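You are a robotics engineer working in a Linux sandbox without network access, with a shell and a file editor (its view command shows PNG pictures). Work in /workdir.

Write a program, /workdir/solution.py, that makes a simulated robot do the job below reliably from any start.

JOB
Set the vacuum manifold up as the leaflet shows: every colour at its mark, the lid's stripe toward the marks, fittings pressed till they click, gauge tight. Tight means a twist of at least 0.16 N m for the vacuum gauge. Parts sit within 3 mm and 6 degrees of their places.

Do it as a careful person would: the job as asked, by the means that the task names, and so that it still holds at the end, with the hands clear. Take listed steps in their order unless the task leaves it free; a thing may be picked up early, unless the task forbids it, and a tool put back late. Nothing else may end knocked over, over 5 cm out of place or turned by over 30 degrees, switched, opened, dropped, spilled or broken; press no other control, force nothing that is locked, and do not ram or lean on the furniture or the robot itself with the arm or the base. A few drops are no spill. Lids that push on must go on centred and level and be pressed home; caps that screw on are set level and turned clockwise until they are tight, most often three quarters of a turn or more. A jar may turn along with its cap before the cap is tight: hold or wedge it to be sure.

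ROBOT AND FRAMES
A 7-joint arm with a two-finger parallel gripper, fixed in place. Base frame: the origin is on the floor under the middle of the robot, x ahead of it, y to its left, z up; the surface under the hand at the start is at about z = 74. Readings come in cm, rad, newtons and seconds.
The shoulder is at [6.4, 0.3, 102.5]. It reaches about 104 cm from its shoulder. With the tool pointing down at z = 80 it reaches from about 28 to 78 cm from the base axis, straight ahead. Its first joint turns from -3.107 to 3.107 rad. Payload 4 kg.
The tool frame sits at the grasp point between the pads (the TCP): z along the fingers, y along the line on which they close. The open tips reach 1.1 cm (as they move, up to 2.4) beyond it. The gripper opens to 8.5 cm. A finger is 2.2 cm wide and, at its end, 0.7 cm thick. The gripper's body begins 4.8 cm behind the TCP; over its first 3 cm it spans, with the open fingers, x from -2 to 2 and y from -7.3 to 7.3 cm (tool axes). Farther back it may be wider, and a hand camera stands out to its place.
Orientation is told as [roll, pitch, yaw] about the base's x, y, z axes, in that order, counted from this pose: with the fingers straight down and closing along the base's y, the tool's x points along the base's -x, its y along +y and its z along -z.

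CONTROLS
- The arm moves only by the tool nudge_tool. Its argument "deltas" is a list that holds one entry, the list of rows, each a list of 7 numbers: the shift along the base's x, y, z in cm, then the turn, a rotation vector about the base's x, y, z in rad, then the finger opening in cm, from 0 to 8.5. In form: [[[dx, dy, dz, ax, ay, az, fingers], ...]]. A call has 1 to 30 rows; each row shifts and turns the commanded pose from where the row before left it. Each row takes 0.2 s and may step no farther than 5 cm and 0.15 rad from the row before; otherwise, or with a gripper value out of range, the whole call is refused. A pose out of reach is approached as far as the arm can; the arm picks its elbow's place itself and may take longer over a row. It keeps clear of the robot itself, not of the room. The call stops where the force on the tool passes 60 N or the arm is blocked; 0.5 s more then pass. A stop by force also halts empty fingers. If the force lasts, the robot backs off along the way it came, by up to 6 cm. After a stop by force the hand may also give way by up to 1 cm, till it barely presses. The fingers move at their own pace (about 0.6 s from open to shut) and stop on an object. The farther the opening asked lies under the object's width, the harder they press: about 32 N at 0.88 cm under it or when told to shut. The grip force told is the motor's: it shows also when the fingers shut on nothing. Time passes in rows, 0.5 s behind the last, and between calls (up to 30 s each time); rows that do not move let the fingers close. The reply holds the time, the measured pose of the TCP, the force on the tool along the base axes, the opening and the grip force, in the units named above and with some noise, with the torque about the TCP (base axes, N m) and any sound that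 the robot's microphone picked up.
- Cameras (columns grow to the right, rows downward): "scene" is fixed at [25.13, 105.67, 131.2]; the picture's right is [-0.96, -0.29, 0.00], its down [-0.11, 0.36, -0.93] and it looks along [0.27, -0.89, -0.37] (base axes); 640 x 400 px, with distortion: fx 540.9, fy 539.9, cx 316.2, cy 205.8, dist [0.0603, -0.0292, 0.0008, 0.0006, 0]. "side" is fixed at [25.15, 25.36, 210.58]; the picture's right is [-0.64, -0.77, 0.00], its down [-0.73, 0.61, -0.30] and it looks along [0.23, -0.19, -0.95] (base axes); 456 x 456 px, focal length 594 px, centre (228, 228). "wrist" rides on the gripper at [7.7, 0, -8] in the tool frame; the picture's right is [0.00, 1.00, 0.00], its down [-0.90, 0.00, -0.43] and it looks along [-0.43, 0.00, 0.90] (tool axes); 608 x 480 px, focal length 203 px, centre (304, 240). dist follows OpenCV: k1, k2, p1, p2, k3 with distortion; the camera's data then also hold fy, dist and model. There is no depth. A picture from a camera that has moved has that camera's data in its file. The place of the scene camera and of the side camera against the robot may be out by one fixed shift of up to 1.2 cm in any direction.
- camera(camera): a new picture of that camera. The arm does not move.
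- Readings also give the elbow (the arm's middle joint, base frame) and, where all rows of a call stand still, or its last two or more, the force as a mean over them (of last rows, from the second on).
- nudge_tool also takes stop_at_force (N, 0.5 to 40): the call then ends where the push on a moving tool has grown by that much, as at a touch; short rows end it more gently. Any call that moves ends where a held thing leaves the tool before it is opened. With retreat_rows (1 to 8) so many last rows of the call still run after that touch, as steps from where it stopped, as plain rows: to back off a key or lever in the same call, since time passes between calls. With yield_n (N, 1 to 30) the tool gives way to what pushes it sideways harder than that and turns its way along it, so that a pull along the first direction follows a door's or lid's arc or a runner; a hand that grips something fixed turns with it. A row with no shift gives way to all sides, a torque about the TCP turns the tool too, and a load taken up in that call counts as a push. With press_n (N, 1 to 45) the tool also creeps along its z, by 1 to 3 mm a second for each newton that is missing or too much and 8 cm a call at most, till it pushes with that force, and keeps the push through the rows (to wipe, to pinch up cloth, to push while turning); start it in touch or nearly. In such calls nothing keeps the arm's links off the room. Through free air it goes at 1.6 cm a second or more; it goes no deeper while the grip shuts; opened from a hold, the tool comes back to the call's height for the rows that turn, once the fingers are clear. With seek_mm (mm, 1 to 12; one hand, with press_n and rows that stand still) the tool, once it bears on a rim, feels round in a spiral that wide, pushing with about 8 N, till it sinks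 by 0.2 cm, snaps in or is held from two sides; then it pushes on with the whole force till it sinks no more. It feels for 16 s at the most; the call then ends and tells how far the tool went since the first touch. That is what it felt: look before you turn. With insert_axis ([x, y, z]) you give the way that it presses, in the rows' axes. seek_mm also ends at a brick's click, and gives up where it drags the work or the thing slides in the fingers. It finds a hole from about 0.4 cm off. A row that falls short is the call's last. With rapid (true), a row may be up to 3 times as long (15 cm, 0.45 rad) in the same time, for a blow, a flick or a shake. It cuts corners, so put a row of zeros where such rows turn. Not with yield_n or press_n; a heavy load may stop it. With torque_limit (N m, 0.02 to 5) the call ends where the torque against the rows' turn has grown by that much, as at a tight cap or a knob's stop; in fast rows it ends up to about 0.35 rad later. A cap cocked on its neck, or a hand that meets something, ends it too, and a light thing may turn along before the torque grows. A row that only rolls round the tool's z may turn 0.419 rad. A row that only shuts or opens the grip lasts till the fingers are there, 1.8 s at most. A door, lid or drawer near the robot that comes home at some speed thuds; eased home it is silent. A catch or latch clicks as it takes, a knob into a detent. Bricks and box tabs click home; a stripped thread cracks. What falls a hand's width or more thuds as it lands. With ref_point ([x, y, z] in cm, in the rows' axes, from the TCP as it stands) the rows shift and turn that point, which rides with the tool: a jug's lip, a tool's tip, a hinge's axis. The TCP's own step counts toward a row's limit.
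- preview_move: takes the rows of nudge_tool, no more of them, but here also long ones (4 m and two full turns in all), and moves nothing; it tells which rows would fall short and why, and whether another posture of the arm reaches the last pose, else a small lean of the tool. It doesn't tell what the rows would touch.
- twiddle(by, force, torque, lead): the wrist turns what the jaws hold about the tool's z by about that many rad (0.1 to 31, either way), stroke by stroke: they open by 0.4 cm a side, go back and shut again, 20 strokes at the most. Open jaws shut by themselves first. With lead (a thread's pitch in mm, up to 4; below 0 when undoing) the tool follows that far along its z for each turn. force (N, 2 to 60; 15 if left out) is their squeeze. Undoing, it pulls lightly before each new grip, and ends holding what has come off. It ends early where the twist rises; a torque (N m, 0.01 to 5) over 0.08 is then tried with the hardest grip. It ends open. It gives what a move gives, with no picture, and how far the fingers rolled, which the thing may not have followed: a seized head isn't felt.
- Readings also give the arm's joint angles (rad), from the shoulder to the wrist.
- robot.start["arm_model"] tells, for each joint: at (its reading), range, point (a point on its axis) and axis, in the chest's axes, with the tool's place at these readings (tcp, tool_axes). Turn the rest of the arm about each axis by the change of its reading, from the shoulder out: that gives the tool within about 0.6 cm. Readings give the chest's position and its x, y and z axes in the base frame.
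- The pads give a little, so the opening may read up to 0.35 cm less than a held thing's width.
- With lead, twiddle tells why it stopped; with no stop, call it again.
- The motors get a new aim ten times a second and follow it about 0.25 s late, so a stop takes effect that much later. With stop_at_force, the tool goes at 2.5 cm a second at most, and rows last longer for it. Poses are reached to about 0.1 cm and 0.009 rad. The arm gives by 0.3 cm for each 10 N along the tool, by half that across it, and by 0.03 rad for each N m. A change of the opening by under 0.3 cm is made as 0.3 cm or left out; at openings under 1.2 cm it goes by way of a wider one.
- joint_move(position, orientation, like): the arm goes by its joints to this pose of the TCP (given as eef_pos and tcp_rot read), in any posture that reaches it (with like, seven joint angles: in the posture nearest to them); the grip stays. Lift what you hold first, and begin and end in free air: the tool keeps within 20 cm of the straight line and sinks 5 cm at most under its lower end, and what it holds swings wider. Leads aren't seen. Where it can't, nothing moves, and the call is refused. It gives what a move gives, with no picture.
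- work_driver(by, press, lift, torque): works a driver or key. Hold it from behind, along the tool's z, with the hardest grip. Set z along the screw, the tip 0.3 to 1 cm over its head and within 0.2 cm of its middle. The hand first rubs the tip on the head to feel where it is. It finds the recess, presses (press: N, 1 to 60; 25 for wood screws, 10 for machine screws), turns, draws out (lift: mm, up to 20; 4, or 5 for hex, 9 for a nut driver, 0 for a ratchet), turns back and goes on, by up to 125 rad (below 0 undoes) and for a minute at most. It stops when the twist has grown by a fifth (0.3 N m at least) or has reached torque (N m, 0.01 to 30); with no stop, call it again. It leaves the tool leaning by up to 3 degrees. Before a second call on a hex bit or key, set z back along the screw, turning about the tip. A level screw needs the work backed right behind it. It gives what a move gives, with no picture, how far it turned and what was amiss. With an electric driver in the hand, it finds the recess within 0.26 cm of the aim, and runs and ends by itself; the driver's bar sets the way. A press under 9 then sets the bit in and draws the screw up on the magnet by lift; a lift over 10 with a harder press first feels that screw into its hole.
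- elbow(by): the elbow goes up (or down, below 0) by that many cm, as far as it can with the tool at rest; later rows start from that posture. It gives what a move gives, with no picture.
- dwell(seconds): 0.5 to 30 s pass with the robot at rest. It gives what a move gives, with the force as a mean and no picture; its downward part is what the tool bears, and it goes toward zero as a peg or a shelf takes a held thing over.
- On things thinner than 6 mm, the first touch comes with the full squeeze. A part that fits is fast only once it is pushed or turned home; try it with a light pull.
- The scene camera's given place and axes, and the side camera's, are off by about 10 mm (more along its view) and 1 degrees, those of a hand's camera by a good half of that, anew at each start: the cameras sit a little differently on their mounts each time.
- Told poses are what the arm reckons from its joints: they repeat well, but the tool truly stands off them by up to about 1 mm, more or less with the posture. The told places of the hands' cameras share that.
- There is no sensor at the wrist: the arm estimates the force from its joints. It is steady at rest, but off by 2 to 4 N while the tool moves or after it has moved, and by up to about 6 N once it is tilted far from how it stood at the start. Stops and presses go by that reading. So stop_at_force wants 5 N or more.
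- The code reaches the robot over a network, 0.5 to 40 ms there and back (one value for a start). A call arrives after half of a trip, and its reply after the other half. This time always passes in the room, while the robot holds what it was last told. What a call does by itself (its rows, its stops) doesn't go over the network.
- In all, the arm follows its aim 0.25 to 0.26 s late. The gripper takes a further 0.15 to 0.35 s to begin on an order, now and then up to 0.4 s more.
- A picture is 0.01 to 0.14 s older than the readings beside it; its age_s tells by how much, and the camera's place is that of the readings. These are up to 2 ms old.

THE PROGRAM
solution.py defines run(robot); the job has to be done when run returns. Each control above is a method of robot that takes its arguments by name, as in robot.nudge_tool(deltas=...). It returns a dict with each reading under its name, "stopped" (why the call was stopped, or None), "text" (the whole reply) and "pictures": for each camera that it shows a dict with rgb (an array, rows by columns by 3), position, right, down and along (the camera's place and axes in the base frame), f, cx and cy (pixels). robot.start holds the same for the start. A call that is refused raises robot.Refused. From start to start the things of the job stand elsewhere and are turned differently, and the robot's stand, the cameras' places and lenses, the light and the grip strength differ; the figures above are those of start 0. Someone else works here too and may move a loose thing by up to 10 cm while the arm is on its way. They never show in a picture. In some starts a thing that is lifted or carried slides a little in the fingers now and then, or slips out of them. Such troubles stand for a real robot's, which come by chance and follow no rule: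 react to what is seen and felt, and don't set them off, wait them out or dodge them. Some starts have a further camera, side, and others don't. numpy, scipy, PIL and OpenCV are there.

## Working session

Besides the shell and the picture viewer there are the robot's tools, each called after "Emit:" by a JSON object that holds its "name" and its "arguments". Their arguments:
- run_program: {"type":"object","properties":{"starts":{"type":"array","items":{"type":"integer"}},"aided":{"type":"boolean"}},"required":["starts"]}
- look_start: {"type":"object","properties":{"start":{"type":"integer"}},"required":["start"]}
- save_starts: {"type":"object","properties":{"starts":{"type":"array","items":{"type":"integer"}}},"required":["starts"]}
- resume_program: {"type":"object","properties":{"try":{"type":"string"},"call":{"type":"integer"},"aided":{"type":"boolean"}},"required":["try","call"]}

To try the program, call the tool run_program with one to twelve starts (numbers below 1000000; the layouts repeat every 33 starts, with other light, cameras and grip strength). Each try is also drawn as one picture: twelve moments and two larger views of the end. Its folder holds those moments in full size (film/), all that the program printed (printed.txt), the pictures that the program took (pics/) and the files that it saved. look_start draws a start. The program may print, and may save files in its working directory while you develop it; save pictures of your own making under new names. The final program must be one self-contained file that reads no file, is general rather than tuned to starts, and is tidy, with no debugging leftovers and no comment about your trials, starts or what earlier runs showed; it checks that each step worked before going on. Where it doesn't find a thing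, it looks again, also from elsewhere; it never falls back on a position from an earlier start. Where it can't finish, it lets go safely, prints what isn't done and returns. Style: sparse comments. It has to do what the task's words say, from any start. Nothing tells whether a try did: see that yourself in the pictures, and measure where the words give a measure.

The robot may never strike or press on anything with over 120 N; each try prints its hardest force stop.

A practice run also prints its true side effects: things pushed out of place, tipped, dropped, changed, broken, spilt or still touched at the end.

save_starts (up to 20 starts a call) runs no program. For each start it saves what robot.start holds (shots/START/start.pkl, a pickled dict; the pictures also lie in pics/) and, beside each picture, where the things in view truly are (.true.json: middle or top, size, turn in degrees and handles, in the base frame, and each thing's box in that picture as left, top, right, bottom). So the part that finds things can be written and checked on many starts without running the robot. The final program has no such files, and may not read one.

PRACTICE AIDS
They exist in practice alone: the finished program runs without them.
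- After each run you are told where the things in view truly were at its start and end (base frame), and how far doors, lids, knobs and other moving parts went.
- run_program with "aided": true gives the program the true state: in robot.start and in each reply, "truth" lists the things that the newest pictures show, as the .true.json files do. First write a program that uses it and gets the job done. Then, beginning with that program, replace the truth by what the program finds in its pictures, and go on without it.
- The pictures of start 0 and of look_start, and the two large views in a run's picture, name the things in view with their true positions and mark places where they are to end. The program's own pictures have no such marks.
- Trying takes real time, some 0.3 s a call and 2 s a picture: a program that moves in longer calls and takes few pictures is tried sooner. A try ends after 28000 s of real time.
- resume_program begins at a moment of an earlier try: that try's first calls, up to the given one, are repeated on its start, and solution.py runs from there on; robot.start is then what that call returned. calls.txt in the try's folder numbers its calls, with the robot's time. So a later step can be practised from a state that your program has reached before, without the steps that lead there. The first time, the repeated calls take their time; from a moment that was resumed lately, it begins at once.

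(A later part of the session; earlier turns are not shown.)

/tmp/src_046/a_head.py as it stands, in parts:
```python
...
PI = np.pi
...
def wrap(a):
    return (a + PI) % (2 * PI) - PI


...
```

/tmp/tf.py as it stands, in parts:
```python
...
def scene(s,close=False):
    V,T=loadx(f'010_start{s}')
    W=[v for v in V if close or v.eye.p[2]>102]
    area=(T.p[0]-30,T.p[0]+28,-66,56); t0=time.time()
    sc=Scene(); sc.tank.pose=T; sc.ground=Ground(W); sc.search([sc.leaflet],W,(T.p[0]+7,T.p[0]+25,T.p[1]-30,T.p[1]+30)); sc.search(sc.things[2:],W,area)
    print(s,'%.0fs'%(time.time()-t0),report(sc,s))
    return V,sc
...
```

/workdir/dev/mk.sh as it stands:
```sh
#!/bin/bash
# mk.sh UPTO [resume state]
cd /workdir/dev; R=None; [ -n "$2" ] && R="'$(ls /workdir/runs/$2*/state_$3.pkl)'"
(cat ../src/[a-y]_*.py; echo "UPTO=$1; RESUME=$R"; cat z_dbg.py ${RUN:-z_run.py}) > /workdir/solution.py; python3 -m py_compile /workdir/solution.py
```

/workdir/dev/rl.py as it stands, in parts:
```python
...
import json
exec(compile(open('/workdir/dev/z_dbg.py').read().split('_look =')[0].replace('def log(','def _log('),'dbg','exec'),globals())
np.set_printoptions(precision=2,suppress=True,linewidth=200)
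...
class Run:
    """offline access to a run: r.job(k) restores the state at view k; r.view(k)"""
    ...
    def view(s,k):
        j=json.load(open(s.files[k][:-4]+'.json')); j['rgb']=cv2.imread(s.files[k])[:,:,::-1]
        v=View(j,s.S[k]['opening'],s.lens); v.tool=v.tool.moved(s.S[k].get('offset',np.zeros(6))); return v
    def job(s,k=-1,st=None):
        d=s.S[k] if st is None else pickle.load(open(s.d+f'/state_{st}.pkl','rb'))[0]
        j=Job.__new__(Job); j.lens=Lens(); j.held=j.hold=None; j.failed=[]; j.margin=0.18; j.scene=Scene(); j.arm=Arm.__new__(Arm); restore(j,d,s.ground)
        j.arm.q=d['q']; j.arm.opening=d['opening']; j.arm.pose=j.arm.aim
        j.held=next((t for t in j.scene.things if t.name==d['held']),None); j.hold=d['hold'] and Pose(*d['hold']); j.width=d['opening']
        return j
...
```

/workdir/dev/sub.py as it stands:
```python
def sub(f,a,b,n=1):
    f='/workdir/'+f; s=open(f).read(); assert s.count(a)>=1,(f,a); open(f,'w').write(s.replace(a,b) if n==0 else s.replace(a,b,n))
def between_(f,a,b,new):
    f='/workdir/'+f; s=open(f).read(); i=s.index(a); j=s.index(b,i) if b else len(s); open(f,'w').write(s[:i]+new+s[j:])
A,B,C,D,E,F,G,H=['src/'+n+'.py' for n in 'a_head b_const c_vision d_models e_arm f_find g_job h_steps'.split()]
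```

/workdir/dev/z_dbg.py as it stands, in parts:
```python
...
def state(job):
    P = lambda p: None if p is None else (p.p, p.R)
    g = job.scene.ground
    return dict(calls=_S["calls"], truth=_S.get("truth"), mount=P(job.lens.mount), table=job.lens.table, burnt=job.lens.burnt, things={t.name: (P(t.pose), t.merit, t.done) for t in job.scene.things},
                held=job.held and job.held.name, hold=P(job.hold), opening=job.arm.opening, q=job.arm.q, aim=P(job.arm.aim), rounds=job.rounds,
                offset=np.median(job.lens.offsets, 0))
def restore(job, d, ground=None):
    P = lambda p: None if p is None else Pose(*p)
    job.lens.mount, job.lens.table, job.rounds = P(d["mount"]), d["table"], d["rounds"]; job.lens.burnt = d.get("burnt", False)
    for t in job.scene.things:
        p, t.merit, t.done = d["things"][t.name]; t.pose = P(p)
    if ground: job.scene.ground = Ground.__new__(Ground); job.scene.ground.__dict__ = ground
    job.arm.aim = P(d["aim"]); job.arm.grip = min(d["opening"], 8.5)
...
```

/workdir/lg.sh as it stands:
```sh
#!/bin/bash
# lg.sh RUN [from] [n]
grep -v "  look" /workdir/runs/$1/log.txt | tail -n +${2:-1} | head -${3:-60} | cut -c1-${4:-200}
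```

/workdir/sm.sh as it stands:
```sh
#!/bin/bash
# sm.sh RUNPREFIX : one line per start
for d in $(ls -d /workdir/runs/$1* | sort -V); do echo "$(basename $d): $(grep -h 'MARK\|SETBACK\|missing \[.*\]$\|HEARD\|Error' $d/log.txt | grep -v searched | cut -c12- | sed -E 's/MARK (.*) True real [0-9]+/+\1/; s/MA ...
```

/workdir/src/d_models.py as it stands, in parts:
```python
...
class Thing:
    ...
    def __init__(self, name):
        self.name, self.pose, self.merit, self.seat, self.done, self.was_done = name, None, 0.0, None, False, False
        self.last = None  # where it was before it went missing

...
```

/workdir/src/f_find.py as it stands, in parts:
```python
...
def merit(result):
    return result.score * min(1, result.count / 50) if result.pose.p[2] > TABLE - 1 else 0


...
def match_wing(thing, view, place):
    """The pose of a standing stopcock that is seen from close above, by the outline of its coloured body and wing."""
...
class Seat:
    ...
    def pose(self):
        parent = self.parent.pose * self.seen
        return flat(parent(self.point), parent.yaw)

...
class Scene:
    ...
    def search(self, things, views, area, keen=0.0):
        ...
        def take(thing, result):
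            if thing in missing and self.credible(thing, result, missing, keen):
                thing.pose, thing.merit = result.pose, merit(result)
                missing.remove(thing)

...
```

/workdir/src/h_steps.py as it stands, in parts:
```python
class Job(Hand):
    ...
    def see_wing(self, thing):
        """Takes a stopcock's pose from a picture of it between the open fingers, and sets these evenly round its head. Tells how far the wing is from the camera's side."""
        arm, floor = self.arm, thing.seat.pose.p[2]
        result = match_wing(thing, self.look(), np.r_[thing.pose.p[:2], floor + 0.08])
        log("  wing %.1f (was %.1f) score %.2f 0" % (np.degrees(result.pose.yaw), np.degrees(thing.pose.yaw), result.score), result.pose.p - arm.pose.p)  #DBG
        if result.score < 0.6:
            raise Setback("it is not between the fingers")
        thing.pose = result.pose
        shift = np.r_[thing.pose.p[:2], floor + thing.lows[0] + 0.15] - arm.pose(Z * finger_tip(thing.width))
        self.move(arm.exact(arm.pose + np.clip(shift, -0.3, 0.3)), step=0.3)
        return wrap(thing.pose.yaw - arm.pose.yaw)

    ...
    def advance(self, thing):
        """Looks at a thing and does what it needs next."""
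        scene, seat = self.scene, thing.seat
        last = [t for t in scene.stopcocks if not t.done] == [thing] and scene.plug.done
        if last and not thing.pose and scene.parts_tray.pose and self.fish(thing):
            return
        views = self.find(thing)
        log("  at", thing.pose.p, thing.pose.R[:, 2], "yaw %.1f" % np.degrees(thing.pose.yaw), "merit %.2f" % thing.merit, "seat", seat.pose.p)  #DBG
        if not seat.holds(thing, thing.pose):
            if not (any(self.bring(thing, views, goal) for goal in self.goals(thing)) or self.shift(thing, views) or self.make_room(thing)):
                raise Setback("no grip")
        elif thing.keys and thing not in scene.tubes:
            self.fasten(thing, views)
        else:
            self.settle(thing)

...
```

View /workdir/v/a.png

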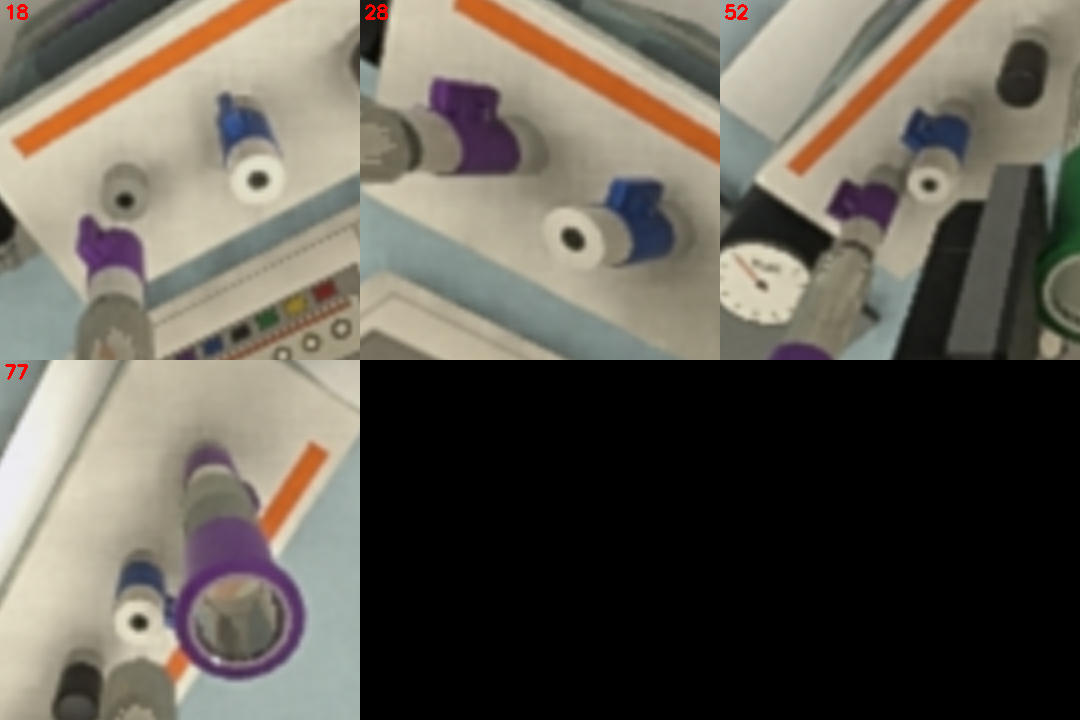

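```bash
cd /workdir/dev; python3 - <<'E'
from sub import *
sub(D,'self.name, self.pose, self.merit, self.seat, self.done, self.was_done = name, None, 0.0, None, False, False','self.name, self.pose, self.seat, self.done, self.was_done = name, None, None, False, False')
sub(F,'thing.pose, thing.merit = result.pose, merit(result)','thing.pose = result.pose')
sub(H,''' "merit %.2f" % thing.merit,''','')
sub('dev/z_dbg.py','(P(t.pose), t.merit, t.done)','(P(t.pose), 0, t.done)')
sub('dev/z_dbg.py','p, t.merit, t.done = d["things"][t.name]; t.pose = P(p)','p, _, t.done = d["things"].get(t.name, (None, 0, False)); t.pose = P(p)')
E
cat > t_p.py <<'E'
from rl import *
r=Run('047_start52')
for k in (28,52):
    v=r.view(k); j=r.job(k); lid=j.scene.lid.pose
    for i in (3,4):
        s=j.scene.stopcocks[i]; f=match_wing(s,v,s.seat.pose.p); print(k,s.name,'%.1f'%np.degrees(wrap(f.pose.yaw+PI/2-lid.yaw)),'%.2f'%f.score)
E
python3 t_p.py; cd ..; grep -v "  look" runs/047_start52/log.txt | sed -n '/yellow column trouble 0.2/,/MARK green/p' | cut -c1-170 | head -70
```

```text
28 blue stopcock -2.8 0.96
28 purple stopcock -0.3 0.97
52 blue stopcock -1.0 0.97
52 purple stopcock -4.5 0.97
 979  1650 yellow column trouble 0.2
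 984  1664   refit parts tray 0.62 1291 [ 0.04  0.02 -0.01]
 984  1664   refit yellow column 0.73 418 [0.02 0.01 0.  ]
 984  1664   at [58.7  19.64 75.75] [ 0.05 -1.    0.04] yaw 2.8 merit 0.73 seat [71.63 -5.86 87.86]
 984  1664   hindered by ['green column', 'blue column']
 984  1664   shove ['yellow column', 'green column', 'blue column'] [58.89 10.91 77.69] [-0.04 12.3   0.  ]
 990  1711   shoved [ 0.04 -0.09 -0.02] [1.3 1.1 0.4] None
 992  1713 yellow column trouble 0.4
 997  1718   refit parts tray 0.67 1183 [-0.03 -0.01 -0.02]
 997  1718   refit yellow column 0.07 351 [ 0.42  0.13 -0.82]
 997  1718   searched ['yellow column'] missing []
1001  1721   refit parts tray 0.60 1051 [ 0.03  0.01 -0.01]
1001  1721   refit yellow column 0.73 315 [0.01 0.   0.04]
1001  1721   refit green column 0.05 409 [ 0.02 -0.01  0.  ]
1001  1721   refit blue column 0.00 345 [ 0.23 -0.34  0.  ]
1001  1721   searched ['green column', 'blue column'] missing ['green column']
1001  1721   at [58.51 32.33 74.29] [ 0.15 -0.94  0.3 ] yaw 5.9 merit 0.73 seat [71.63 -5.86 87.86]
1001  1721   hindered by ['blue column', 'green column']
1005  1748   refit yellow column 0.70 243 [ 0.01 -0.02 -0.1 ]
1005  1748   refit green column 0.04 379 [-0.03  0.05  0.  ]
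1005  1748   refit blue column 0.48 242 [-0.06 -0.36 -0.26]
1005  1748   searched ['green column'] missing []
1009  1752   refit green column 0.69 362 [0.01 0.04 0.  ]
1009  1752   grip cost 1.08 open 2.60 lean 39 [-1.88 -0.63  4.37] axis [-0.8  0.   0.6] tried 1
1013  1770   last look 0.52 112 aside 0.04, all 0.70 [ 0.   -0.01  0.  ]
1016  1774   at grip [ 0.01 -0.09 -0.05] [-0.5 -0.4  2.8] None
1017  1775   shut 1.48 of 1.50 40.8 [-0.1  0.9  1.7] None
1020  1777   hold firm 0.52 53 [-0.12 -0.03  0.   -0.    0.   -0.   -0.   -0.    0.    0.16] slid 0.58 [-0.15 -0.02  0.   -0.01 -0.01 -0.01 -0.   -0.    0.   -0.03]
1027  1788 green column trouble 0.2
1032  1797   refit green column 0.68 375 [ 0.51  0.35 -0.02]
1032  1797   at [57.61 37.08 74.7 ] [-0.69  0.72  0.04] yaw 50.2 merit 0.68 seat [71.6  -9.16 87.86]
1032  1797   grip cost 0.72 open 2.60 lean 63 [-1.33 -0.44  5.45] axis [-0.42 -0.   -0.91] tried 1
1036  1804   last look 0.58 143 aside 0.12, all 0.66 [-0.01 -0.03  0.  ]
1039  1807   at grip [0.02 0.   0.01] [1.5 0.9 0.5] None
1040  1808   shut 1.44 of 1.50 41.0 [ 1.   0.8 -0.8] None
1043  1810   hold firm 0.48 83 [-0.03  0.01 -0.   -0.   -0.    0.   -0.    0.    0.    0.04] slid 0.35 [ 0.05  0.03  0.04 -0.    0.07 -0.   -0.    0.    0.   -0.44]
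1045  1815   hold firm 0.29 75 [ 0.05 -0.03  0.    0.    0.   -0.   -0.   -0.   -0.   -0.47] slid 0.38 [ 0.06 -0.04  0.05  0.01  0.04 -0.    0.   -0.    0.   -0.52]
1045  1815   sight parts tray 0.67 627 [ 0.04  0.    0.04 -0.09]
1045  1815   hover error [ 0.05 -0.03 -1.04  0.03 -0.03 -0.  ]
1047  1816   hold firm 0.13 50 [-0.02  0.01  0.   -0.   -0.    0.   -0.    0.    0.   -0.15] slid 0.27 [ 0.33  0.04  0.04 -0.   -0.08 -0.    0.    0.    0.   -0.44]
1047  1816   sight parts tray 0.67 604 [-0.02  0.01  0.05 -0.14]
1047  1816   hover error [-0.18 -0.16  0.31 -0.05  0.06  0.  ]
1049  1818   hold firm 0.30 78 [ 0.    0.    0.   -0.    0.    0.    0.    0.    0.   -0.41] slid 0.30 [-0.04  0.02  0.05 -0.   -0.05  0.    0.    0.    0.   -0.61]
1049  1818   sight parts tray 0.66 604 [ 0.02  0.02  0.06 -0.1 ]
1049  1818   hover error [-0.05 -0.   -0.03 -0.    0.   -0.  ]
1051  1819   over [0.   0.01 3.51] tilt [-0.2 -0.2] F [-0.4  1.4  1.4]
1052  1822   lowered [ 0.01 -0.01  1.36] tilt [-0.2 -0.2] F [0.4 0.8 2.2] False
1054  1825   down [ 0.02 -0.01  0.05] tilt [-0.2 -0.2] F [0.1 1.4 1.5] True
1058  1829 green column trouble 0.4
1063  1833   refit parts tray 0.72 1239 [ 0.07  0.01 -0.01]
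1063  1833   refit green column 0.73 331 [-0.11  0.05 -0.05]
1063  1833   at [63.64  7.66 75.29] [ 0. -0.  1.] yaw 15.2 merit 0.73 seat [71.6  -9.16 87.86]
1063  1833   grip cost 0.00 open 3.00 lean 0 [0.   0.   7.84] axis [ 0.  0. -1.] tried 1
1068  1846   last look 0.61 88 aside 0.05, all 0.66 [-0.01 -0.    0.01]
1071  1849   at grip [ 0.05 -0.03  0.04] [1.9 1.8 2.3] None
1072  1851   shut 1.88 of 1.90 41.0 [1.5 1.1 1.2] None
1075  1853   hold firm 0.53 104 [-0.02  0.   -0.    0.    0.01 -0.    0.   -0.    0.   -0.01] slid 0.52 [-0.02  0.   -0.01  0.    0.02 -0.    0.    0.   -0.    0.  ]
1077  1856   hold firm 0.58 104 [-0.   -0.   -0.    0.    0.   -0.    0.   -0.   -0.   -0.03] slid 0.58 [-0.   -0.   -0.01  0.   -0.   -0.    0.   -0.   -0.   -0.04]
1077  1856   sight tank 0.93 209 [ 0.06  0.02 -0.   -0.02]
1077  1856   sight lid 0.80 490 [0.11 0.01 0.03 0.01]
1077  1856   hover error [ 0.03 -0.15 -1.2   0.   -0.    0.  ]
1079  1858   over [0.02 0.05 1.27] tilt [0.  0.1] F [-0.2  1.9  0.3]
1080  1862   tap [-0.    0.11  0.06] tilt [ 0.1 -0.1] F [1.2 2.4 1.6] True
1083  1867   tap [-0.15  0.3   0.76] tilt [0.1 0. ] F [0.4 1.9 2. ] True
1086  1872   tap [0.06 0.09 0.08] tilt [0.1 0. ] F [1.  1.3 2.1] True
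1089  1877   tap [ 0.31 -0.17  0.74] tilt [ 0.2 -0.1] F [0.4 2.3 1.3] True
1092  1882   tap [0.03 0.08 0.06] tilt [0.1 0. ] F [1.9 1.2 2.8] True
1093  1884   push 15 {} {'stopped': None}
1093  1884   pressed 15 [-0.03  0.06  0.04] tilt [-0.4  0. ] F [ 0.7  1.  15.1]
1094  1886   HEARD snap
```

```bash
cd /workdir/dev; ./mk.sh 123456; rm -rf /tmp/src_048; cp -r ../src /tmp/src_048
```

```text
(no output)
```

Emit:
{"name": "run_program", "arguments": {"starts": [200,203,205,207,213,220,229]}}

```text
start 200: the program ran to its end; ended at 2073 s after 1249 calls; force stops 0; side effects: none; picture: runs/048_start200/film.png
truly, at the start (base frame, cm): manifold tank middle [60.8, 5.9, 79.1], turned -102.0 degrees; collection rack middle [65.9, -32.9, 78.9], turned 3.0 degrees; manifold lid middle [54.8, -24.7, 76.4], turned 3.0 degrees; red collection tube middle [61.7, 39.7, 79.2], turned -90.0 degrees; yellow collection tube middle [61.7, 27.1, 79.2], turned -90.0 degrees; green collection tube middle [61.7, 35.5, 79.2], turned -90.0 degrees; blue collection tube middle [61.7, 43.9, 79.2], turned -90.0 degrees; purple collection tube middle [61.7, 31.3, 79.2], turned -90.0 degrees; red stopcock middle [39.0, 39.8, 74.5], turned 179.0 degrees; red filter column middle [49.8, 39.2, 75.9], turned -32.0 degrees; yellow stopcock middle [56.4, 32.9, 75.8], turned -40.0 degrees; yellow filter column middle [53.7, 43.9, 78.9], turned -90.0 degrees; green stopcock middle [48.7, 45.3, 75.6], turned 66.0 degrees; green filter column middle [35.9, 31.1, 74.8], turned -3.0 degrees; blanking plug middle [48.0, -0.8, 74.6], turned 38.0 degrees; blue stopcock middle [48.6, 30.5, 75.6], turned 93.0 degrees
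truly, at the end (base frame, cm): manifold tank middle [60.8, 5.9, 79.1], turned -103.0 degrees; collection rack middle [61.9, 8.9, 79.3], turned -103.0 degrees; manifold lid middle [61.7, 9.0, 84.9], turned -103.0 degrees; red collection tube middle [63.8, 17.0, 79.5], turned 104.0 degrees; yellow collection tube middle [62.9, 13.8, 79.5], turned 108.0 degrees; green collection tube middle [62.2, 10.5, 79.5], turned -12.0 degrees; blue collection tube middle [60.8, 4.0, 79.5], turned 63.0 degrees; purple collection tube middle [60.1, 0.8, 79.5], turned 47.0 degrees; red stopcock middle [63.2, 17.1, 87.1], turned -102.0 degrees; red filter column middle [63.5, 17.0, 91.4], turned 48.0 degrees; yellow stopcock middle [62.5, 13.9, 87.1], turned -103.0 degrees; yellow filter column middle [62.8, 13.8, 91.4], turned 62.0 degrees; green stopcock middle [61.8, 10.6, 87.1], turned -102.0 degrees; green filter column middle [62.1, 10.6, 91.4], turned 31.0 degrees; blanking plug middle [61.4, 7.4, 86.7], turned -34.0 degrees; blue stopcock middle [60.4, 4.2, 87.1], turned -102.0 degrees
The manifold is set up.

start 203: the program ran to its end; ended at 1950 s after 1137 calls; force stops 0; side effects: none; picture: runs/048_start203/film.png
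truly, at the start (base frame, cm): manifold tank middle [63.4, -5.0, 79.1], turned -68.0 degrees; collection rack middle [77.3, -37.5, 78.7], turned -35.0 degrees; manifold lid middle [59.5, -38.0, 76.4], turned -91.0 degrees; red collection tube middle [66.7, 29.7, 79.2], turned -90.0 degrees; yellow collection tube middle [66.7, 17.1, 79.2], turned -90.0 degrees; green collection tube middle [66.7, 25.5, 79.2], turned -90.0 degrees; blue collection tube middle [66.7, 33.9, 79.2], turned -90.0 degrees; purple collection tube middle [66.7, 21.3, 79.2], turned -90.0 degrees; red stopcock middle [67.7, 38.9, 74.5], turned 86.0 degrees; red filter column middle [58.7, 25.5, 78.9], turned -90.0 degrees; yellow stopcock middle [47.5, 36.2, 75.6], turned -9.0 degrees; yellow filter column middle [43.6, 35.9, 74.8], turned 171.0 degrees; green stopcock middle [54.9, 27.6, 75.6], turned -63.0 degrees; green filter column middle [44.2, 18.2, 75.3], turned 131.0 degrees; blanking plug middle [45.5, -21.1, 74.6], turned -73.0 degrees; blue stopcock middle [62.1, 38.3, 74.8], turned 52.0 degrees
truly, at the end (base frame, cm): manifold tank middle [63.4, -5.0, 79.1], turned -69.0 degrees; collection rack middle [62.6, -2.0, 79.3], turned -69.0 degrees; manifold lid middle [62.5, -1.9, 84.9], turned -68.0 degrees; red collection tube middle [59.6, 5.8, 79.5], turned 111.0 degrees; yellow collection tube middle [60.8, 2.6, 79.5], turned 141.0 degrees; green collection tube middle [62.0, -0.5, 79.5], turned -159.0 degrees; blue collection tube middle [64.4, -6.5, 79.5], turned 127.0 degrees; purple collection tube middle [65.6, -9.6, 79.5], turned 67.0 degrees; red stopcock middle [59.2, 5.6, 87.1], turned -66.0 degrees; red filter column middle [59.5, 5.7, 91.4], turned -160.0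 degrees; yellow stopcock middle [60.4, 2.5, 87.1], turned -67.0 degrees; yellow filter column middle [60.7, 2.7, 91.4], turned 156.0 degrees; green stopcock middle [61.6, -0.5, 87.1], turned -77.0 degrees; green filter column middle [61.9, -0.4, 91.4], turned 125.0 degrees; blanking plug middle [63.1, -3.5, 86.7], turned -168.0 degrees; blue stopcock middle [64.1, -6.6, 87.1], turned -68.0 degrees
The manifold is set up.

start 205: the program ran to its end; ended at 2289 s after 1291 calls; force stops 0; side effects: none; picture: runs/048_start205/film.png
truly, at the start (base frame, cm): manifold tank middle [63.6, 0.6, 79.1], turned -84.0 degrees; collection rack middle [71.4, -31.2, 79.0], turned -92.0 degrees; manifold lid middle [60.0, -32.4, 76.4], turned -101.0 degrees; red collection tube middle [66.7, 34.7, 79.2], turned -90.0 degrees; yellow collection tube middle [66.7, 22.1, 79.2], turned -90.0 degrees; green collection tube middle [66.7, 30.5, 79.2], turned -90.0 degrees; blue collection tube middle [66.7, 38.9, 79.2], turned -90.0 degrees; purple collection tube middle [66.7, 26.3, 79.2], turned -90.0 degrees; red stopcock middle [50.4, 22.1, 77.1], turned -90.0 degrees; red filter column middle [63.3, 37.8, 75.9], turned -29.0 degrees; yellow stopcock middle [40.5, 30.9, 74.5], turned 169.0 degrees; yellow filter column middle [47.7, 37.4, 75.9], turned -9.0 degrees; green stopcock middle [46.7, 24.0, 75.6], turned 163.0 degrees; green filter column middle [63.2, 24.3, 75.9], turned -164.0 degrees; blanking plug middle [52.3, -22.3, 75.7], turned -100.0 degrees; blue stopcock middle [62.5, 30.0, 75.6], turned -47.0 degrees
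truly, at the end (base frame, cm): manifold tank middle [63.6, 0.6, 79.1], turned -84.0 degrees; collection rack middle [63.7, 3.8, 79.3], turned 96.0 degrees; manifold lid middle [63.5, 3.8, 84.9], turned -84.0 degrees; red collection tube middle [62.9, 12.0, 79.5], turned 141.0 degrees; yellow collection tube middle [63.2, 8.7, 79.5], turned 126.0 degrees; green collection tube middle [63.5, 5.5, 79.5], turned 6.0 degrees; blue collection tube middle [64.1, -1.1, 79.5], turned -52.0 degrees; purple collection tube middle [64.4, -4.3, 79.5], turned 51.0 degrees; red stopcock middle [62.4, 12.0, 87.1], turned -85.0 degrees; red filter column middle [62.7, 12.1, 91.4], turned 81.0 degrees; yellow stopcock middle [62.8, 8.7, 87.1], turned -83.0 degrees; yellow filter column middle [63.1, 8.8, 91.4], turned -76.0 degrees; green stopcock middle [63.1, 5.5, 87.1], turned -83.0 degrees; green filter column middle [63.4, 5.5, 91.4], turned 54.0 degrees; blanking plug middle [63.7, 2.2, 86.7], turned -176.0 degrees; blue stopcock middle [63.7, -1.1, 87.1], turned -84.0 degrees
The manifold is set up.

start 207: the program ran to its end; ended at 948 s after 455 calls; force stops 0; side effects: none; picture: runs/048_start207/film.png
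truly, at the start (base frame, cm): manifold tank middle [61.7, -0.3, 79.1], turned -92.0 degrees; collection rack middle [65.5, -29.1, 79.0], turned -81.0 degrees; manifold lid middle [55.0, -30.6, 76.4], turned -96.0 degrees; red collection tube middle [61.7, 34.7, 79.2], turned -90.0 degrees; yellow collection tube middle [61.7, 22.1, 79.2], turned -90.0 degrees; green collection tube middle [61.7, 30.5, 79.2], turned -90.0 degrees; blue collection tube middle [61.7, 38.9, 79.2], turned -90.0 degrees; purple collection tube middle [61.7, 26.3, 79.2], turned -90.0 degrees; red stopcock middle [43.4, 31.2, 75.6], turned 16.0 degrees; red filter column middle [43.1, 39.0, 75.8], turned 0.0 degrees; yellow stopcock middle [38.7, 21.2, 74.5], turned -180.0 degrees; yellow filter column middle [50.7, 31.9, 75.9], turned 169.0 degrees; green stopcock middle [49.0, 24.2, 75.6], turned 58.0 degrees; green filter column middle [57.5, 31.4, 75.9], turned 174.0 degrees; blanking plug middle [37.6, -21.4, 74.6], turned -137.0 degrees; blue stopcock middle [47.2, 44.2, 74.5], turned -2.0 degrees
truly, at the end (base frame, cm): manifold tank middle [61.7, -0.3, 79.1], turned -92.0 degrees; collection rack middle [64.7, -29.2, 79.0], turned -76.0 degrees; manifold lid middle [55.0, -30.6, 76.4], turned -96.0 degrees; red collection tube middle [61.7, 34.7, 79.2], turned -90.0 degrees; yellow collection tube middle [61.7, 22.1, 79.2], turned -90.0 degrees; green collection tube middle [61.7, 30.5, 79.2], turned -90.0 degrees; blue collection tube middle [61.7, 38.9, 79.2], turned -90.0 degrees; purple collection tube middle [61.7, 26.3, 79.2], turned -90.0 degrees; red stopcock middle [43.4, 31.2, 75.6], turned 16.0 degrees; red filter column middle [43.1, 39.0, 75.8], turned 0.0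 degrees; yellow stopcock middle [38.7, 21.2, 74.5], turned -180.0 degrees; yellow filter column middle [50.7, 31.9, 75.9], turned 169.0 degrees; green stopcock middle [49.0, 24.2, 75.6], turned 58.0 degrees; green filter column middle [57.5, 31.4, 75.9], turned 174.0 degrees; blanking plug middle [37.6, -21.4, 74.6], turned -137.0 degrees; blue stopcock middle [47.2, 44.2, 74.5], turned -2.0 degrees
Not done: gauge, rack, red tube, yellow tube, green tube, blue tube, purple tube, lid, red stopcock, yellow stopcock, green stopcock, blue stopcock, purple stopcock, plug, red column, yellow column, green column, blue column, purple column

start 213: the program ran to its end; ended at 2643 s after 1476 calls; force stops 0; side effects: gauge on the floor; picture: runs/048_start213/film.png
truly, at the start (base frame, cm): manifold tank middle [73.0, -15.0, 79.1], turned -98.0 degrees; collection rack middle [87.8, -49.8, 78.7], turned -137.0 degrees; manifold lid middle [69.7, -49.6, 76.4], turned -84.0 degrees; red collection tube middle [76.7, 19.7, 79.2], turned -90.0 degrees; yellow collection tube middle [76.7, 7.1, 79.2], turned -90.0 degrees; green collection tube middle [76.7, 15.5, 79.2], turned -90.0 degrees; blue collection tube middle [76.7, 23.9, 79.2], turned -90.0 degrees; purple collection tube middle [76.7, 11.3, 79.2], turned -90.0 degrees; red stopcock middle [51.0, 12.1, 74.5], turned -159.0 degrees; red filter column middle [64.8, 21.5, 75.9], turned -134.0 degrees; yellow stopcock middle [57.0, 21.6, 75.6], turned -46.0 degrees; yellow filter column middle [56.0, 7.1, 75.9], turned -46.0 degrees; green stopcock middle [60.4, 23.9, 77.1], turned -90.0 degrees; green filter column middle [72.2, 22.9, 75.9], turned 159.0 degrees; blanking plug middle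 [59.5, -22.2, 74.6], turned -36.0 degrees; blue stopcock middle [58.7, 14.9, 75.7], turned 0.0 degrees
truly, at the end (base frame, cm): manifold tank middle [73.0, -15.0, 79.1], turned -98.0 degrees; collection rack middle [73.9, -11.8, 79.3], turned 82.0 degrees; manifold lid middle [73.8, -11.8, 84.9], turned -98.0 degrees; red collection tube middle [75.2, -3.5, 79.5], turned -23.0 degrees; yellow collection tube middle [74.7, -7.0, 79.5], turned -53.0 degrees; green collection tube middle [74.2, -10.1, 79.5], turned 36.0 degrees; blue collection tube middle [73.3, -16.6, 79.5], turned -83.0 degrees; purple collection tube middle [72.8, -20.0, 79.5], turned -69.0 degrees; red stopcock middle [74.7, -3.6, 87.1], turned -100.0 degrees; red filter column middle [75.0, -3.7, 91.4], turned -175.0 degrees; yellow stopcock middle [74.2, -6.9, 87.1], turned -97.0 degrees; yellow filter column middle [74.5, -6.9, 91.4], turned -112.0 degrees; green stopcock middle [73.8, -10.2, 87.1], turned -99.0 degrees; green filter column middle [74.1, -10.2, 91.4], turned -14.0 degrees; blanking plug middle [73.6, -13.5, 86.7], turned -159.0 degrees; blue stopcock middle [72.8, -16.7, 87.1], turned -98.0 degrees
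Not done: gauge

start 220: the program ran to its end; ended at 2424 s after 1442 calls; force stops 0; side effects: none; picture: runs/048_start220/film.png
truly, at the start (base frame, cm): manifold tank middle [63.5, -5.7, 79.1], turned -88.0 degrees; collection rack middle [77.3, -42.9, 78.8], turned -172.0 degrees; manifold lid middle [60.8, -38.5, 76.4], turned -88.0 degrees; red collection tube middle [66.7, 29.7, 79.2], turned -90.0 degrees; yellow collection tube middle [66.7, 17.1, 79.2], turned -90.0 degrees; green collection tube middle [66.7, 25.5, 79.2], turned -90.0 degrees; blue collection tube middle [66.7, 33.9, 79.2], turned -90.0 degrees; purple collection tube middle [66.7, 21.3, 79.2], turned -90.0 degrees; red stopcock middle [53.3, 19.9, 75.6], turned 164.0 degrees; red filter column middle [61.4, 25.0, 75.9], turned 176.0 degrees; yellow stopcock middle [60.5, 38.3, 74.6], turned 124.0 degrees; yellow filter column middle [55.1, 27.0, 75.9], turned -176.0 degrees; green stopcock middle [44.6, 20.1, 74.5], turned -5.0 degrees; green filter column middle [58.7, 21.3, 78.9], turned -90.0 degrees; blanking plug middle [42.2, -16.2, 74.6], turned -111.0 degrees; blue stopcock middle [57.2, 39.4, 74.5], turned 47.0 degrees
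truly, at the end (base frame, cm): manifold tank middle [63.5, -5.7, 79.1], turned -89.0 degrees; collection rack middle [63.8, -2.4, 79.3], turned 91.0 degrees; manifold lid middle [63.6, -2.5, 84.9], turned -89.0 degrees; red collection tube middle [63.7, 5.8, 79.5], turned 107.0 degrees; yellow collection tube middle [63.7, 2.5, 79.5], turned 121.0 degrees; green collection tube middle [63.8, -0.7, 79.5], turned -179.0 degrees; blue collection tube middle [63.9, -7.4, 79.5], turned 106.0 degrees; purple collection tube middle [64.0, -10.6, 79.5], turned -44.0 degrees; red stopcock middle [63.1, 5.8, 87.1], turned -89.0 degrees; red filter column middle [63.4, 5.8, 91.4], turned -99.0 degrees; yellow stopcock middle [63.2, 2.4, 87.1], turned -86.0 degrees; yellow filter column middle [63.5, 2.5, 91.4], turned 167.0 degrees; green stopcock middle [63.3, -0.9, 87.1], turned -85.0 degrees; green filter column middle [63.6, -0.8, 91.4], turned 63.0 degrees; blanking plug middle [63.7, -4.1, 86.7], turned -167.0 degrees; blue stopcock middle [63.5, -7.5, 87.1], turned -86.0 degrees
The manifold is set up.

start 229: the program ran to its end; ended at 2088 s after 1217 calls; force stops 0; side effects: none; picture: runs/048_start229/film.png
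truly, at the start (base frame, cm): manifold tank middle [61.2, -11.1, 79.1], turned -92.0 degrees; collection rack middle [70.6, -44.5, 78.8], turned 129.0 degrees; manifold lid middle [54.7, -43.9, 76.4], turned -80.0 degrees; red collection tube middle [61.7, 24.7, 79.2], turned -90.0 degrees; yellow collection tube middle [61.7, 12.1, 79.2], turned -90.0 degrees; green collection tube middle [61.7, 20.5, 79.2], turned -90.0 degrees; blue collection tube middle [61.7, 28.9, 79.2], turned -90.0 degrees; purple collection tube middle [61.7, 16.3, 79.2], turned -90.0 degrees; red stopcock middle [51.1, 16.8, 75.6], turned -4.0 degrees; red filter column middle [50.4, 11.7, 75.9], turned 24.0 degrees; yellow stopcock middle [42.7, 19.9, 75.6], turned 39.0 degrees; yellow filter column middle [57.6, 19.5, 75.9], turned -176.0 degrees; green stopcock middle [38.4, 32.0, 74.5], turned -156.0 degrees; green filter column middle [42.7, 14.2, 75.9], turned 173.0 degrees; blanking plug middle [40.3, -22.5, 74.6], turned 52.0 degrees; blue stopcock middle [49.0, 25.2, 75.6], turned -129.0 degrees
truly, at the end (base frame, cm): manifold tank middle [61.2, -11.1, 79.1], turned -92.0 degrees; collection rack middle [61.6, -7.9, 79.3], turned 88.0 degrees; manifold lid middle [61.6, -7.9, 84.9], turned -92.0 degrees; red collection tube middle [61.8, 0.4, 79.5], turned -47.0 degrees; yellow collection tube middle [61.8, -3.0, 79.5], turned 57.0 degrees; green collection tube middle [61.7, -6.2, 79.5], turned 179.0 degrees; blue collection tube middle [61.5, -12.8, 79.5], turned 88.0 degrees; purple collection tube middle [61.4, -16.2, 79.5], turned 44.0 degrees; red stopcock middle [61.5, 0.3, 87.1], turned -92.0 degrees; red filter column middle [61.8, 0.3, 91.4], turned 148.0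 degrees; yellow stopcock middle [61.4, -3.0, 87.1], turned -89.0 degrees; yellow filter column middle [61.7, -3.0, 91.4], turned 104.0 degrees; green stopcock middle [61.3, -6.3, 87.1], turned -91.0 degrees; green filter column middle [61.6, -6.3, 91.4], turned 83.0 degrees; blanking plug middle [61.5, -9.6, 86.7], turned -166.0 degrees; blue stopcock middle [61.1, -12.9, 87.1], turned -91.0 degrees
The manifold is set up.
```

```bash
cd /workdir; ./sm.sh 048; ./lg.sh 048_start207 1 150 180
```

```text
048_start200: S 116 missing [] +gauge +rack +redT +yT +gT +bT +pT ~thud !the held thing left the tool +lid ~snap +yS ~snap +bS ~snap +pS ~snap +plug ~snap +redS ~snap +gS ~snap +yC ~snap +redC ~snap +gC ~snap +pC !it slides in the fingers ~snap +bC MARK end real 2456  [2456s]
048_start203: S 115 missing [] +gauge +rack +redT +yT +gT +bT +pT +lid ~snap +yS !no grip from above ~snap +bS !no way to the rest pose ~snap +redS ~snap +gS ~snap +plug ~snap +pS ~snap +redC ~snap +gC ~snap +yC ~snap +bC ~snap +pC MARK end real 2247  [2247s]
048_start205: S 127 missing [] +gauge +rack +redT +yT +gT +bT +pT +lid !it does not go home !no grip from above ~snap +plug ~snap +gS !no grip ~snap +bS ~snap +redS ~snap +yS ~snap +pS ~snap +bC ~snap +redC ~snap +yC ~snap +pC !no way to carry it ~snap +gC MARK end real 2592  [2592s]
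048_start207: S 116 missing ['pC'] !it has been moved !it slides in the fingers !not found FAIL(gauge) 3x!no place to look from FAIL(rack) MARK end real 1251  [1251s]
048_start213: S 116 missing [] !the held thing left the tool ~thud 3x!not found FAIL(gauge) +rack +redT +yT +gT +bT +pT +lid ~snap +gS ~snap +redS ~snap +yS ~snap +pS ~snap +plug ~snap +bS ~snap +redC !the held thing left the tool ~snap +bC ~snap +pC ~snap +gC ~snap +yC MARK end real 3319  [3319s]
048_start220: S 126 missing [] +gauge +rack +redT +yT +gT +bT +pT +lid ~snap +yS ~snap +redS ~snap +gS ~snap +bS !the fingers met something ~snap +plug ~snap +pS ~snap +gC ~snap +bC ~snap +pC ~snap +redC ~snap +yC MARK end real 2702  [2702s]
048_start229: S 129 missing [] +gauge +rack +redT +yT +gT +bT +pT +lid ~snap +gS ~snap +plug ~snap +yS ~snap +pS ~snap +redS ~snap +bS ~snap +redC ~snap +bC ~snap +pC ~snap +yC ~snap +gC MARK end real 2431  [2431s]
  13    23 calibrated 5 mad 0.20 [62.23  2.88 74.41] [ 8.55  0.06 -9.72] [0.18 0.2  0.28 0.26 0.23]
  25    51 calibrated 6 mad 0.27 [62.2   2.81 74.39] [ 8.94 -0.18 -9.67] [0.39 0.41 0.27 0.41 0.35 0.24]
  35    59 MARK survey real 116
  35    59 missing ['purple column']
  35    59 gauge trouble 0.2
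  39    93   refit lid tray 0.18 300 [ 0.15 -0.37  0.  ]
  39    93   refit gauge 0.25 481 [ 0.81 -0.85 -0.16]
  39    93   searched ['lid tray', 'gauge', 'purple column'] missing ['lid tray', 'purple column']
  39    93   at [ 46.15 -34.43  75.99] [-0.  0.  1.] yaw -0.1 seat [ 60.93 -13.14  80.6 ]
  39    93   grip cost 0.00 open 5.25 lean 0 [0.   0.   4.25] axis [ 0.  0. -1.] tried 1
  43   106   last look 0.27 147 aside 0.42, all 0.43 [ 0.   -0.01  0.01]
  46   109   at grip [ 0.   -0.06 -0.03] [ 0.7 -1.   2.4] None
  47   111   shut 4.20 of 4.15 34.0 [ 1.3 -0.8  2.5] None
  50   113   hold firm 0.09 131 [ 0.02  0.02 -0.   -0.   -0.    0.   -0.    0.   -0.    0.18] slid 0.19 [ 0.71 -0.1   0.01 -0.    0.19  0.   -0.   -0.   -0.   -0.24]
  52   115   hold firm 0.24 129 [ 0.02 -0.04 -0.   -0.    0.    0.   -0.   -0.   -0.    0.13] slid 0.26 [ 0.04 -0.05 -0.03  0.    0.02 -0.   -0.   -0.   -0.    0.28]
  52   115   sight tank 0.45 272 [0.54 0.07 0.   0.15]
  52   115   hover error [ 0.77  0.06 -0.9  -0.   -0.   -0.  ]
  54   116   hold firm 0.24 128 [ 0.01 -0.02 -0.   -0.    0.    0.   -0.   -0.   -0.    0.17] slid 0.27 [ 0.02 -0.03 -0.03  0.    0.03 -0.   -0.   -0.   -0.    0.32]
  54   116   sight tank 0.47 253 [ 0.04 -0.01  0.03 -0.26]
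  54   116   hover error [-0.07 -0.05 -0.09  0.    0.   -0.  ]
  56   118   over [-0.06  0.01  0.95] tilt [-0.1 -0.4] F [ 0.8 -1.9 -0.2]
  57   120   lowered [-0.03  0.04  0.52] tilt [-0.1 -0.4] F [2.  0.5 2.7] True
  58   137   push 6 {'seek_mm': 2.0} {'stopped': None, 'the tool went since the first touch': [-0.38, 0.14, -0.36]}
  58   137   sought [-0.11 -0.4   0.17] tilt [ 0.4 -0.3] F [ 7.4 -2.6  7.3]
  62   141 gauge trouble 0.4
  72   158   refit gauge 0.00 540 [ 0.06  0.04 -0.15]
  72   158   searched ['gauge', 'purple column'] missing ['purple column']
  76   166   refit gauge 0.56 311 [-0.15  0.99  0.  ]
  76   166   searched ['purple column'] missing ['purple column']
  76   166   at [ 70.46 -13.76  76.05] [1.  0.1 0. ] yaw -84.4 seat [ 61.48 -13.08  80.6 ]
  76   166   grip cost 1.36 open 5.25 lean 12 [-1.55 -0.5   2.23] axis [-0.98  0.    0.21] tried 1
  81   184   last look 0.40 112 aside 0.61, all 0.00 [ 0. -0.  0.]
  81   184   SETBACK it has been moved
  83   186 gauge trouble 1.6
  89   204   refit gauge 0.57 295 [ 0.06 -0.05  0.  ]
  89   204   searched ['purple column'] missing ['purple column']
  89   204   at [ 70.52 -13.83  76.05] [ 0.99  0.1  -0.  ] yaw -84.0 seat [ 61.48 -13.08  80.6 ]
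  89   204   grip cost 1.36 open 5.25 lean 12 [-1.55 -0.5   2.23] axis [-0.98  0.    0.21] tried 1
  94   222   last look 0.40 112 aside 0.53, all 0.26 [ 0.   -0.01  0.  ]
  97   225   at grip [ 0.07 -0.05  0.05] [ 1.9 -1.4  0.9] None
  98   227   shut 4.16 of 4.15 34.0 [ 1.9 -1.4  1.2] None
 101   229   hold firm 0.13 98 [ 0.    0.02 -0.    0.    0.    0.   -0.    0.   -0.    0.08] slid 0.31 [ 0.35 -0.12 -0.05 -0.    0.07 -0.01  0.   -0.   -0.    0.56]
 101   229   SETBACK it slides in the fingers
 101   229    put_back
 109   238 gauge trouble 2.8
 115   256   refit gauge 0.60 303 [0.21 0.61 0.1 ]
 115   256   searched ['purple column'] missing ['purple column']
 115   256   at [ 70.73 -13.09  76.05] [1.   0.06 0.  ] yaw -86.3 seat [ 61.48 -13.08  80.6 ]
 115   256   grip cost 1.32 open 5.95 lean 37 [-1.36 -0.45  1.87] axis [ 0.8 -0.   0.6] tried 1
 119   268   last look 0.75 101 aside 0.07, all 0.58 [-0.03 -0.09  0.  ]
 122   271   at grip [-0.   -0.03  0.  ] [ 0.1 -0.1  3.1] None
 123   273   shut 4.12 of 4.15 33.3 [0.4 0.3 3.2] None
 126   275   hold firm 0.43 83 [ 0.01 -0.   -0.   -0.   -0.    0.   -0.   -0.   -0.    0.78] slid 0.47 [-0.09 -0.1  -0.03 -0.01 -0.08  0.01  0.   -0.    0.    0.52]
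 133   286 gauge trouble 3.0
 138   292   refit gauge 0.70 283 [0.04 0.06 0.12]
 138   292   searched ['purple column'] missing ['purple column']
 138   292   at [ 46.62 -12.36  76.33] [ 0.51  0.86 -0.03] yaw -36.7 seat [ 61.48 -13.08  80.6 ]
 138   292   grip cost 1.05 open 5.25 lean 32 [-1.54 -0.5   3.69] axis [ 0.87  0.   -0.5 ] tried 1
 142   297   last look 0.76 162 aside 0.33, all 0.48 [-0.19  0.1   0.28]
 145   300   at grip [-0.04  0.02  0.03] [ 1.2 -2.8  2.9] None
 146   301   shut 4.16 of 4.15 33.6 [ 1.1 -0.4  1.9] None
 149   303   hold firm 0.12 136 [ 0.06  0.   -0.    0.    0.   -0.    0.   -0.   -0.    0.15] slid 0.66 [ 0.47 -0.28 -0.05 -0.   -0.01 -0.01  0.   -0.   -0.    0.54]
 151   308   hold firm 0.60 152 [ 0.02 -0.02 -0.    0.    0.    0.    0.   -0.   -0.    0.35] slid 0.61 [ 0.03 -0.02 -0.01  0.    0.03  0.    0.   -0.   -0.    0.11]
 151   308   sight tank 0.36 232 [-0.45  1.44  0.   -0.9 ]
 151   308   hover error [-0.71  1.4  -1.18 -0.    0.    0.  ]
 153   309   hold firm 0.59 152 [-0.   -0.   -0.    0.    0.    0.   -0.   -0.   -0.    0.38] slid 0.60 [ 0.01 -0.   -0.02  0.    0.02  0.    0.   -0.   -0.    0.2 ]
 153   309   sight tank 0.32 245 [-0.1  -0.02 -0.02 -0.5 ]
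 153   309   hover error [-0.17 -0.09 -0.01 -0.01 -0.   -0.  ]
 155   310   over [-0.03  0.02  0.92] tilt [-0.3 -0.1] F [-0.3  0.8  4.6]
 156   312   lowered [-0.02 -0.01  0.18] tilt [-0.5 -0.1] F [1.3 0.9 8. ] False
 157   329   push 6 {'seek_mm': 2.0} {'stopped': None, 'the tool went since the first touch': [0.0, 0.03, -0.14]}
 157   329   sought [-0.13 -0.13  0.05] tilt [-0.3 -0.1] F [2.1 1.5 6.5]
 161   333 gauge trouble 3.2
 166   338   refit gauge 0.00 520 [ 0.04 -0.02  0.03]
 166   338   searched ['gauge', 'purple column'] missing ['purple column']
 170   343   refit gauge 0.72 425 [-0.36 -0.33 -0.4 ]
 170   343   searched ['purple column'] missing ['purple column']
 170   343   at [ 47.56 -10.97  75.09] [0.69 0.35 0.63] yaw -13.1 seat [ 60.58 -11.62  80.6 ]
 170   343   grip cost 0.65 open 5.25 lean 26 [-0.58 -0.31  4.17] axis [-0.42 -0.   -0.91] tried 1
 174   352   last look 0.31 137 aside 0.47, all 0.46 [-0.07  0.01 -0.17]
 177   355   at grip [ 0.06 -0.03  0.03] [ 2.7 -3.6  0.5] None
 178   357   shut 4.16 of 4.15 33.6 [ 2.6 -3.6  0.7] None
 181   359   hold firm 0.06 126 [-0.01  0.   -0.   -0.   -0.    0.   -0.    0.    0.    0.02] slid 0.53 [ 0.58 -0.29 -0.1  -0.01 -0.04  0.   -0.   -0.   -0.    0.79]
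 183   362   hold firm 0.55 135 [ 0.02 -0.03 -0.01 -0.   -0.    0.    0.   -0.   -0.    0.97] slid 0.59 [ 0.02 -0.04 -0.09 -0.01 -0.    0.   -0.   -0.   -0.    0.83]
 183   362   sight tank 0.28 412 [ 0.6  -0.81 -0.    0.53]
 183   362   hover error [ 0.98 -0.65 -1.05  0.   -0.   -0.  ]
 185   363   hold firm 0.57 136 [-0.   -0.01 -0.01 -0.   -0.    0.   -0.   -0.   -0.    0.94] slid 0.60 [-0.01 -0.02 -0.09 -0.01 -0.    0.    0.   -0.   -0.    0.83]
 185   363   sight tank 0.26 428 [-0.03  0.04  0.03  0.34]
 185   363   hover error [ 0.13  0.01 -0.02 -0.01 -0.    0.  ]
 187   365   over [-0.03  0.02  0.85] tilt [ 0.  -0.3] F [ 2.3 -0.6  1.6]
 188   366   lowered [-0.1  -0.   -0.05] tilt [ 0.  -0.2] F [3.5 2.  2.1] False
 192   371 gauge trouble 3.4
 201   386   refit gauge 0.00 535 [-0.21  0.24  0.1 ]
 201   386   searched ['gauge', 'purple column'] missing ['purple column']
 205   395   refit gauge 0.28 364 [-0.3   0.68  0.09]
 205   395   searched ['gauge', 'purple column'] missing ['gauge', 'purple column']
 215   407   refit gauge 0.51 364 [ 0.1   0.55 -0.1 ]
 215   407   searched ['purple column'] missing ['purple column']
 215   407   at [ 70.96 -13.17  78.3 ] [ 0.08  0.11 -0.99] yaw 136.4 seat [ 61.63 -12.4   80.6 ]
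 215   407   hindered by []
 215   407   shove ['gauge'] [71.74 -9.01 76.64] [-0.16 -4.3   0.  ]
 221   435   shoved [ 0.05 -0.05  0.03] [ 0.6 -1.2  1.9] None
 223   436 gauge trouble 3.6
 233   460   refit rack 0.42 251 [-0.06  0.2   0.17]
 233   460   refit lid tray 0.31 21 [ 0.1   0.14 -0.  ]
 233   460   refit gauge 0.73 320 [-0.39 -0.68 -0.07]
 233   460   searched ['purple column'] missing ['purple column']
 233   460   at [ 70.67 -16.04  78.26] [ 0.02 -0.02 -1.  ] yaw 136.1 seat [ 61.63 -12.4   80.6 ]
 233   460   hindered by []
 233   460   shove ['gauge'] [ 72.06 -19.73  76.64] [-0.8   2.16  0.  ]
 238   490   shoved [0.02 0.04 0.07] [ 3.  -2.1  0.8] None
 240   492 gauge trouble 3.8
 246   500   refit rack 0.46 494 [-0.07  0.55 -0.17]
 246   500   refit lid tray 0.40 15 [ 0.21 -0.42  0.  ]
 246   500   refit gauge 0.26 398 [-0.2   1.17 -0.43]
 246   500   searched ['gauge', 'purple column'] missing ['gauge', 'purple column']
 262   518   tank 0.21 [-0.76 -0.99  0.  ]
 280   559   tank 0.16 [0. 0. 0.]
 296   611   tank 0.43 [0.34 0.35 0.  ]
 314   655   tank 0.11 [0.32 0.34 0.  ]
 328   703   refit rack 0.05 301 [ 0.11  0.28 -0.11]
 328   703   refit lid tray 0.78 23 [-0.28  0.49 -0.  ]
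 328   703   refit gauge 0.50 357 [ 0.34  0.46 -0.17]
 328   703   searched ['rack'] missing []
 328   703   at [ 70.19 -13.87  78.12] [ 0.05 -0.07 -1.  ] yaw 3.9 seat [ 60.89 -13.39  80.6 ]
 328   703   hindered by []
 328   703   shove ['gauge'] [ 70.17 -17.94  76.64] [0.16 4.3  0.  ]
 333   729   shoved [0.09 0.04 0.01] [ 0.7 -1.9  0. ] None
 335   731 gauge trouble 4.0
 341   740   refit gauge 0.00 371 [-0.06  0.07  0.13]
 341   740   searched ['gauge'] missing ['gauge']
 357   766   tank 0.18 [-0.12  0.39  0.  ]
 375   808   tank 0.11 [-0.12  0.39  0.  ]
 385   847   refit gauge 0.24 367 [-0.04 -0.18  0.12]
 385   847   searched ['gauge'] missing ['gauge']
 395   859   refit gauge 0.35 360 [-0.24  0.04  0.62]
 395   859   searched ['gauge'] missing ['gauge']
 395   859   SETBACK not found
 397   862 MARK gauge False real 1166
 397   862 rack trouble 0.2
 401   868   refit rack 0.04 767 [ 1.45  2.72 -0.49]
 401   868   searched ['rack', 'gauge'] missing ['rack', 'gauge']
 417   891   tank 0.38 [ 0.1  -0.01  0.  ]
 421   916   refit rack 0.02 98 [-4.3  -4.89 -0.52]
 421   916   searched ['rack', 'gauge'] missing ['rack', 'gauge']
 431   930   SETBACK no place to look from
 432   931 rack trouble 2.4
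 441   938   SETBACK no place to look from
 442   938 rack trouble 4.6
 451   946   SETBACK no place to look from
```

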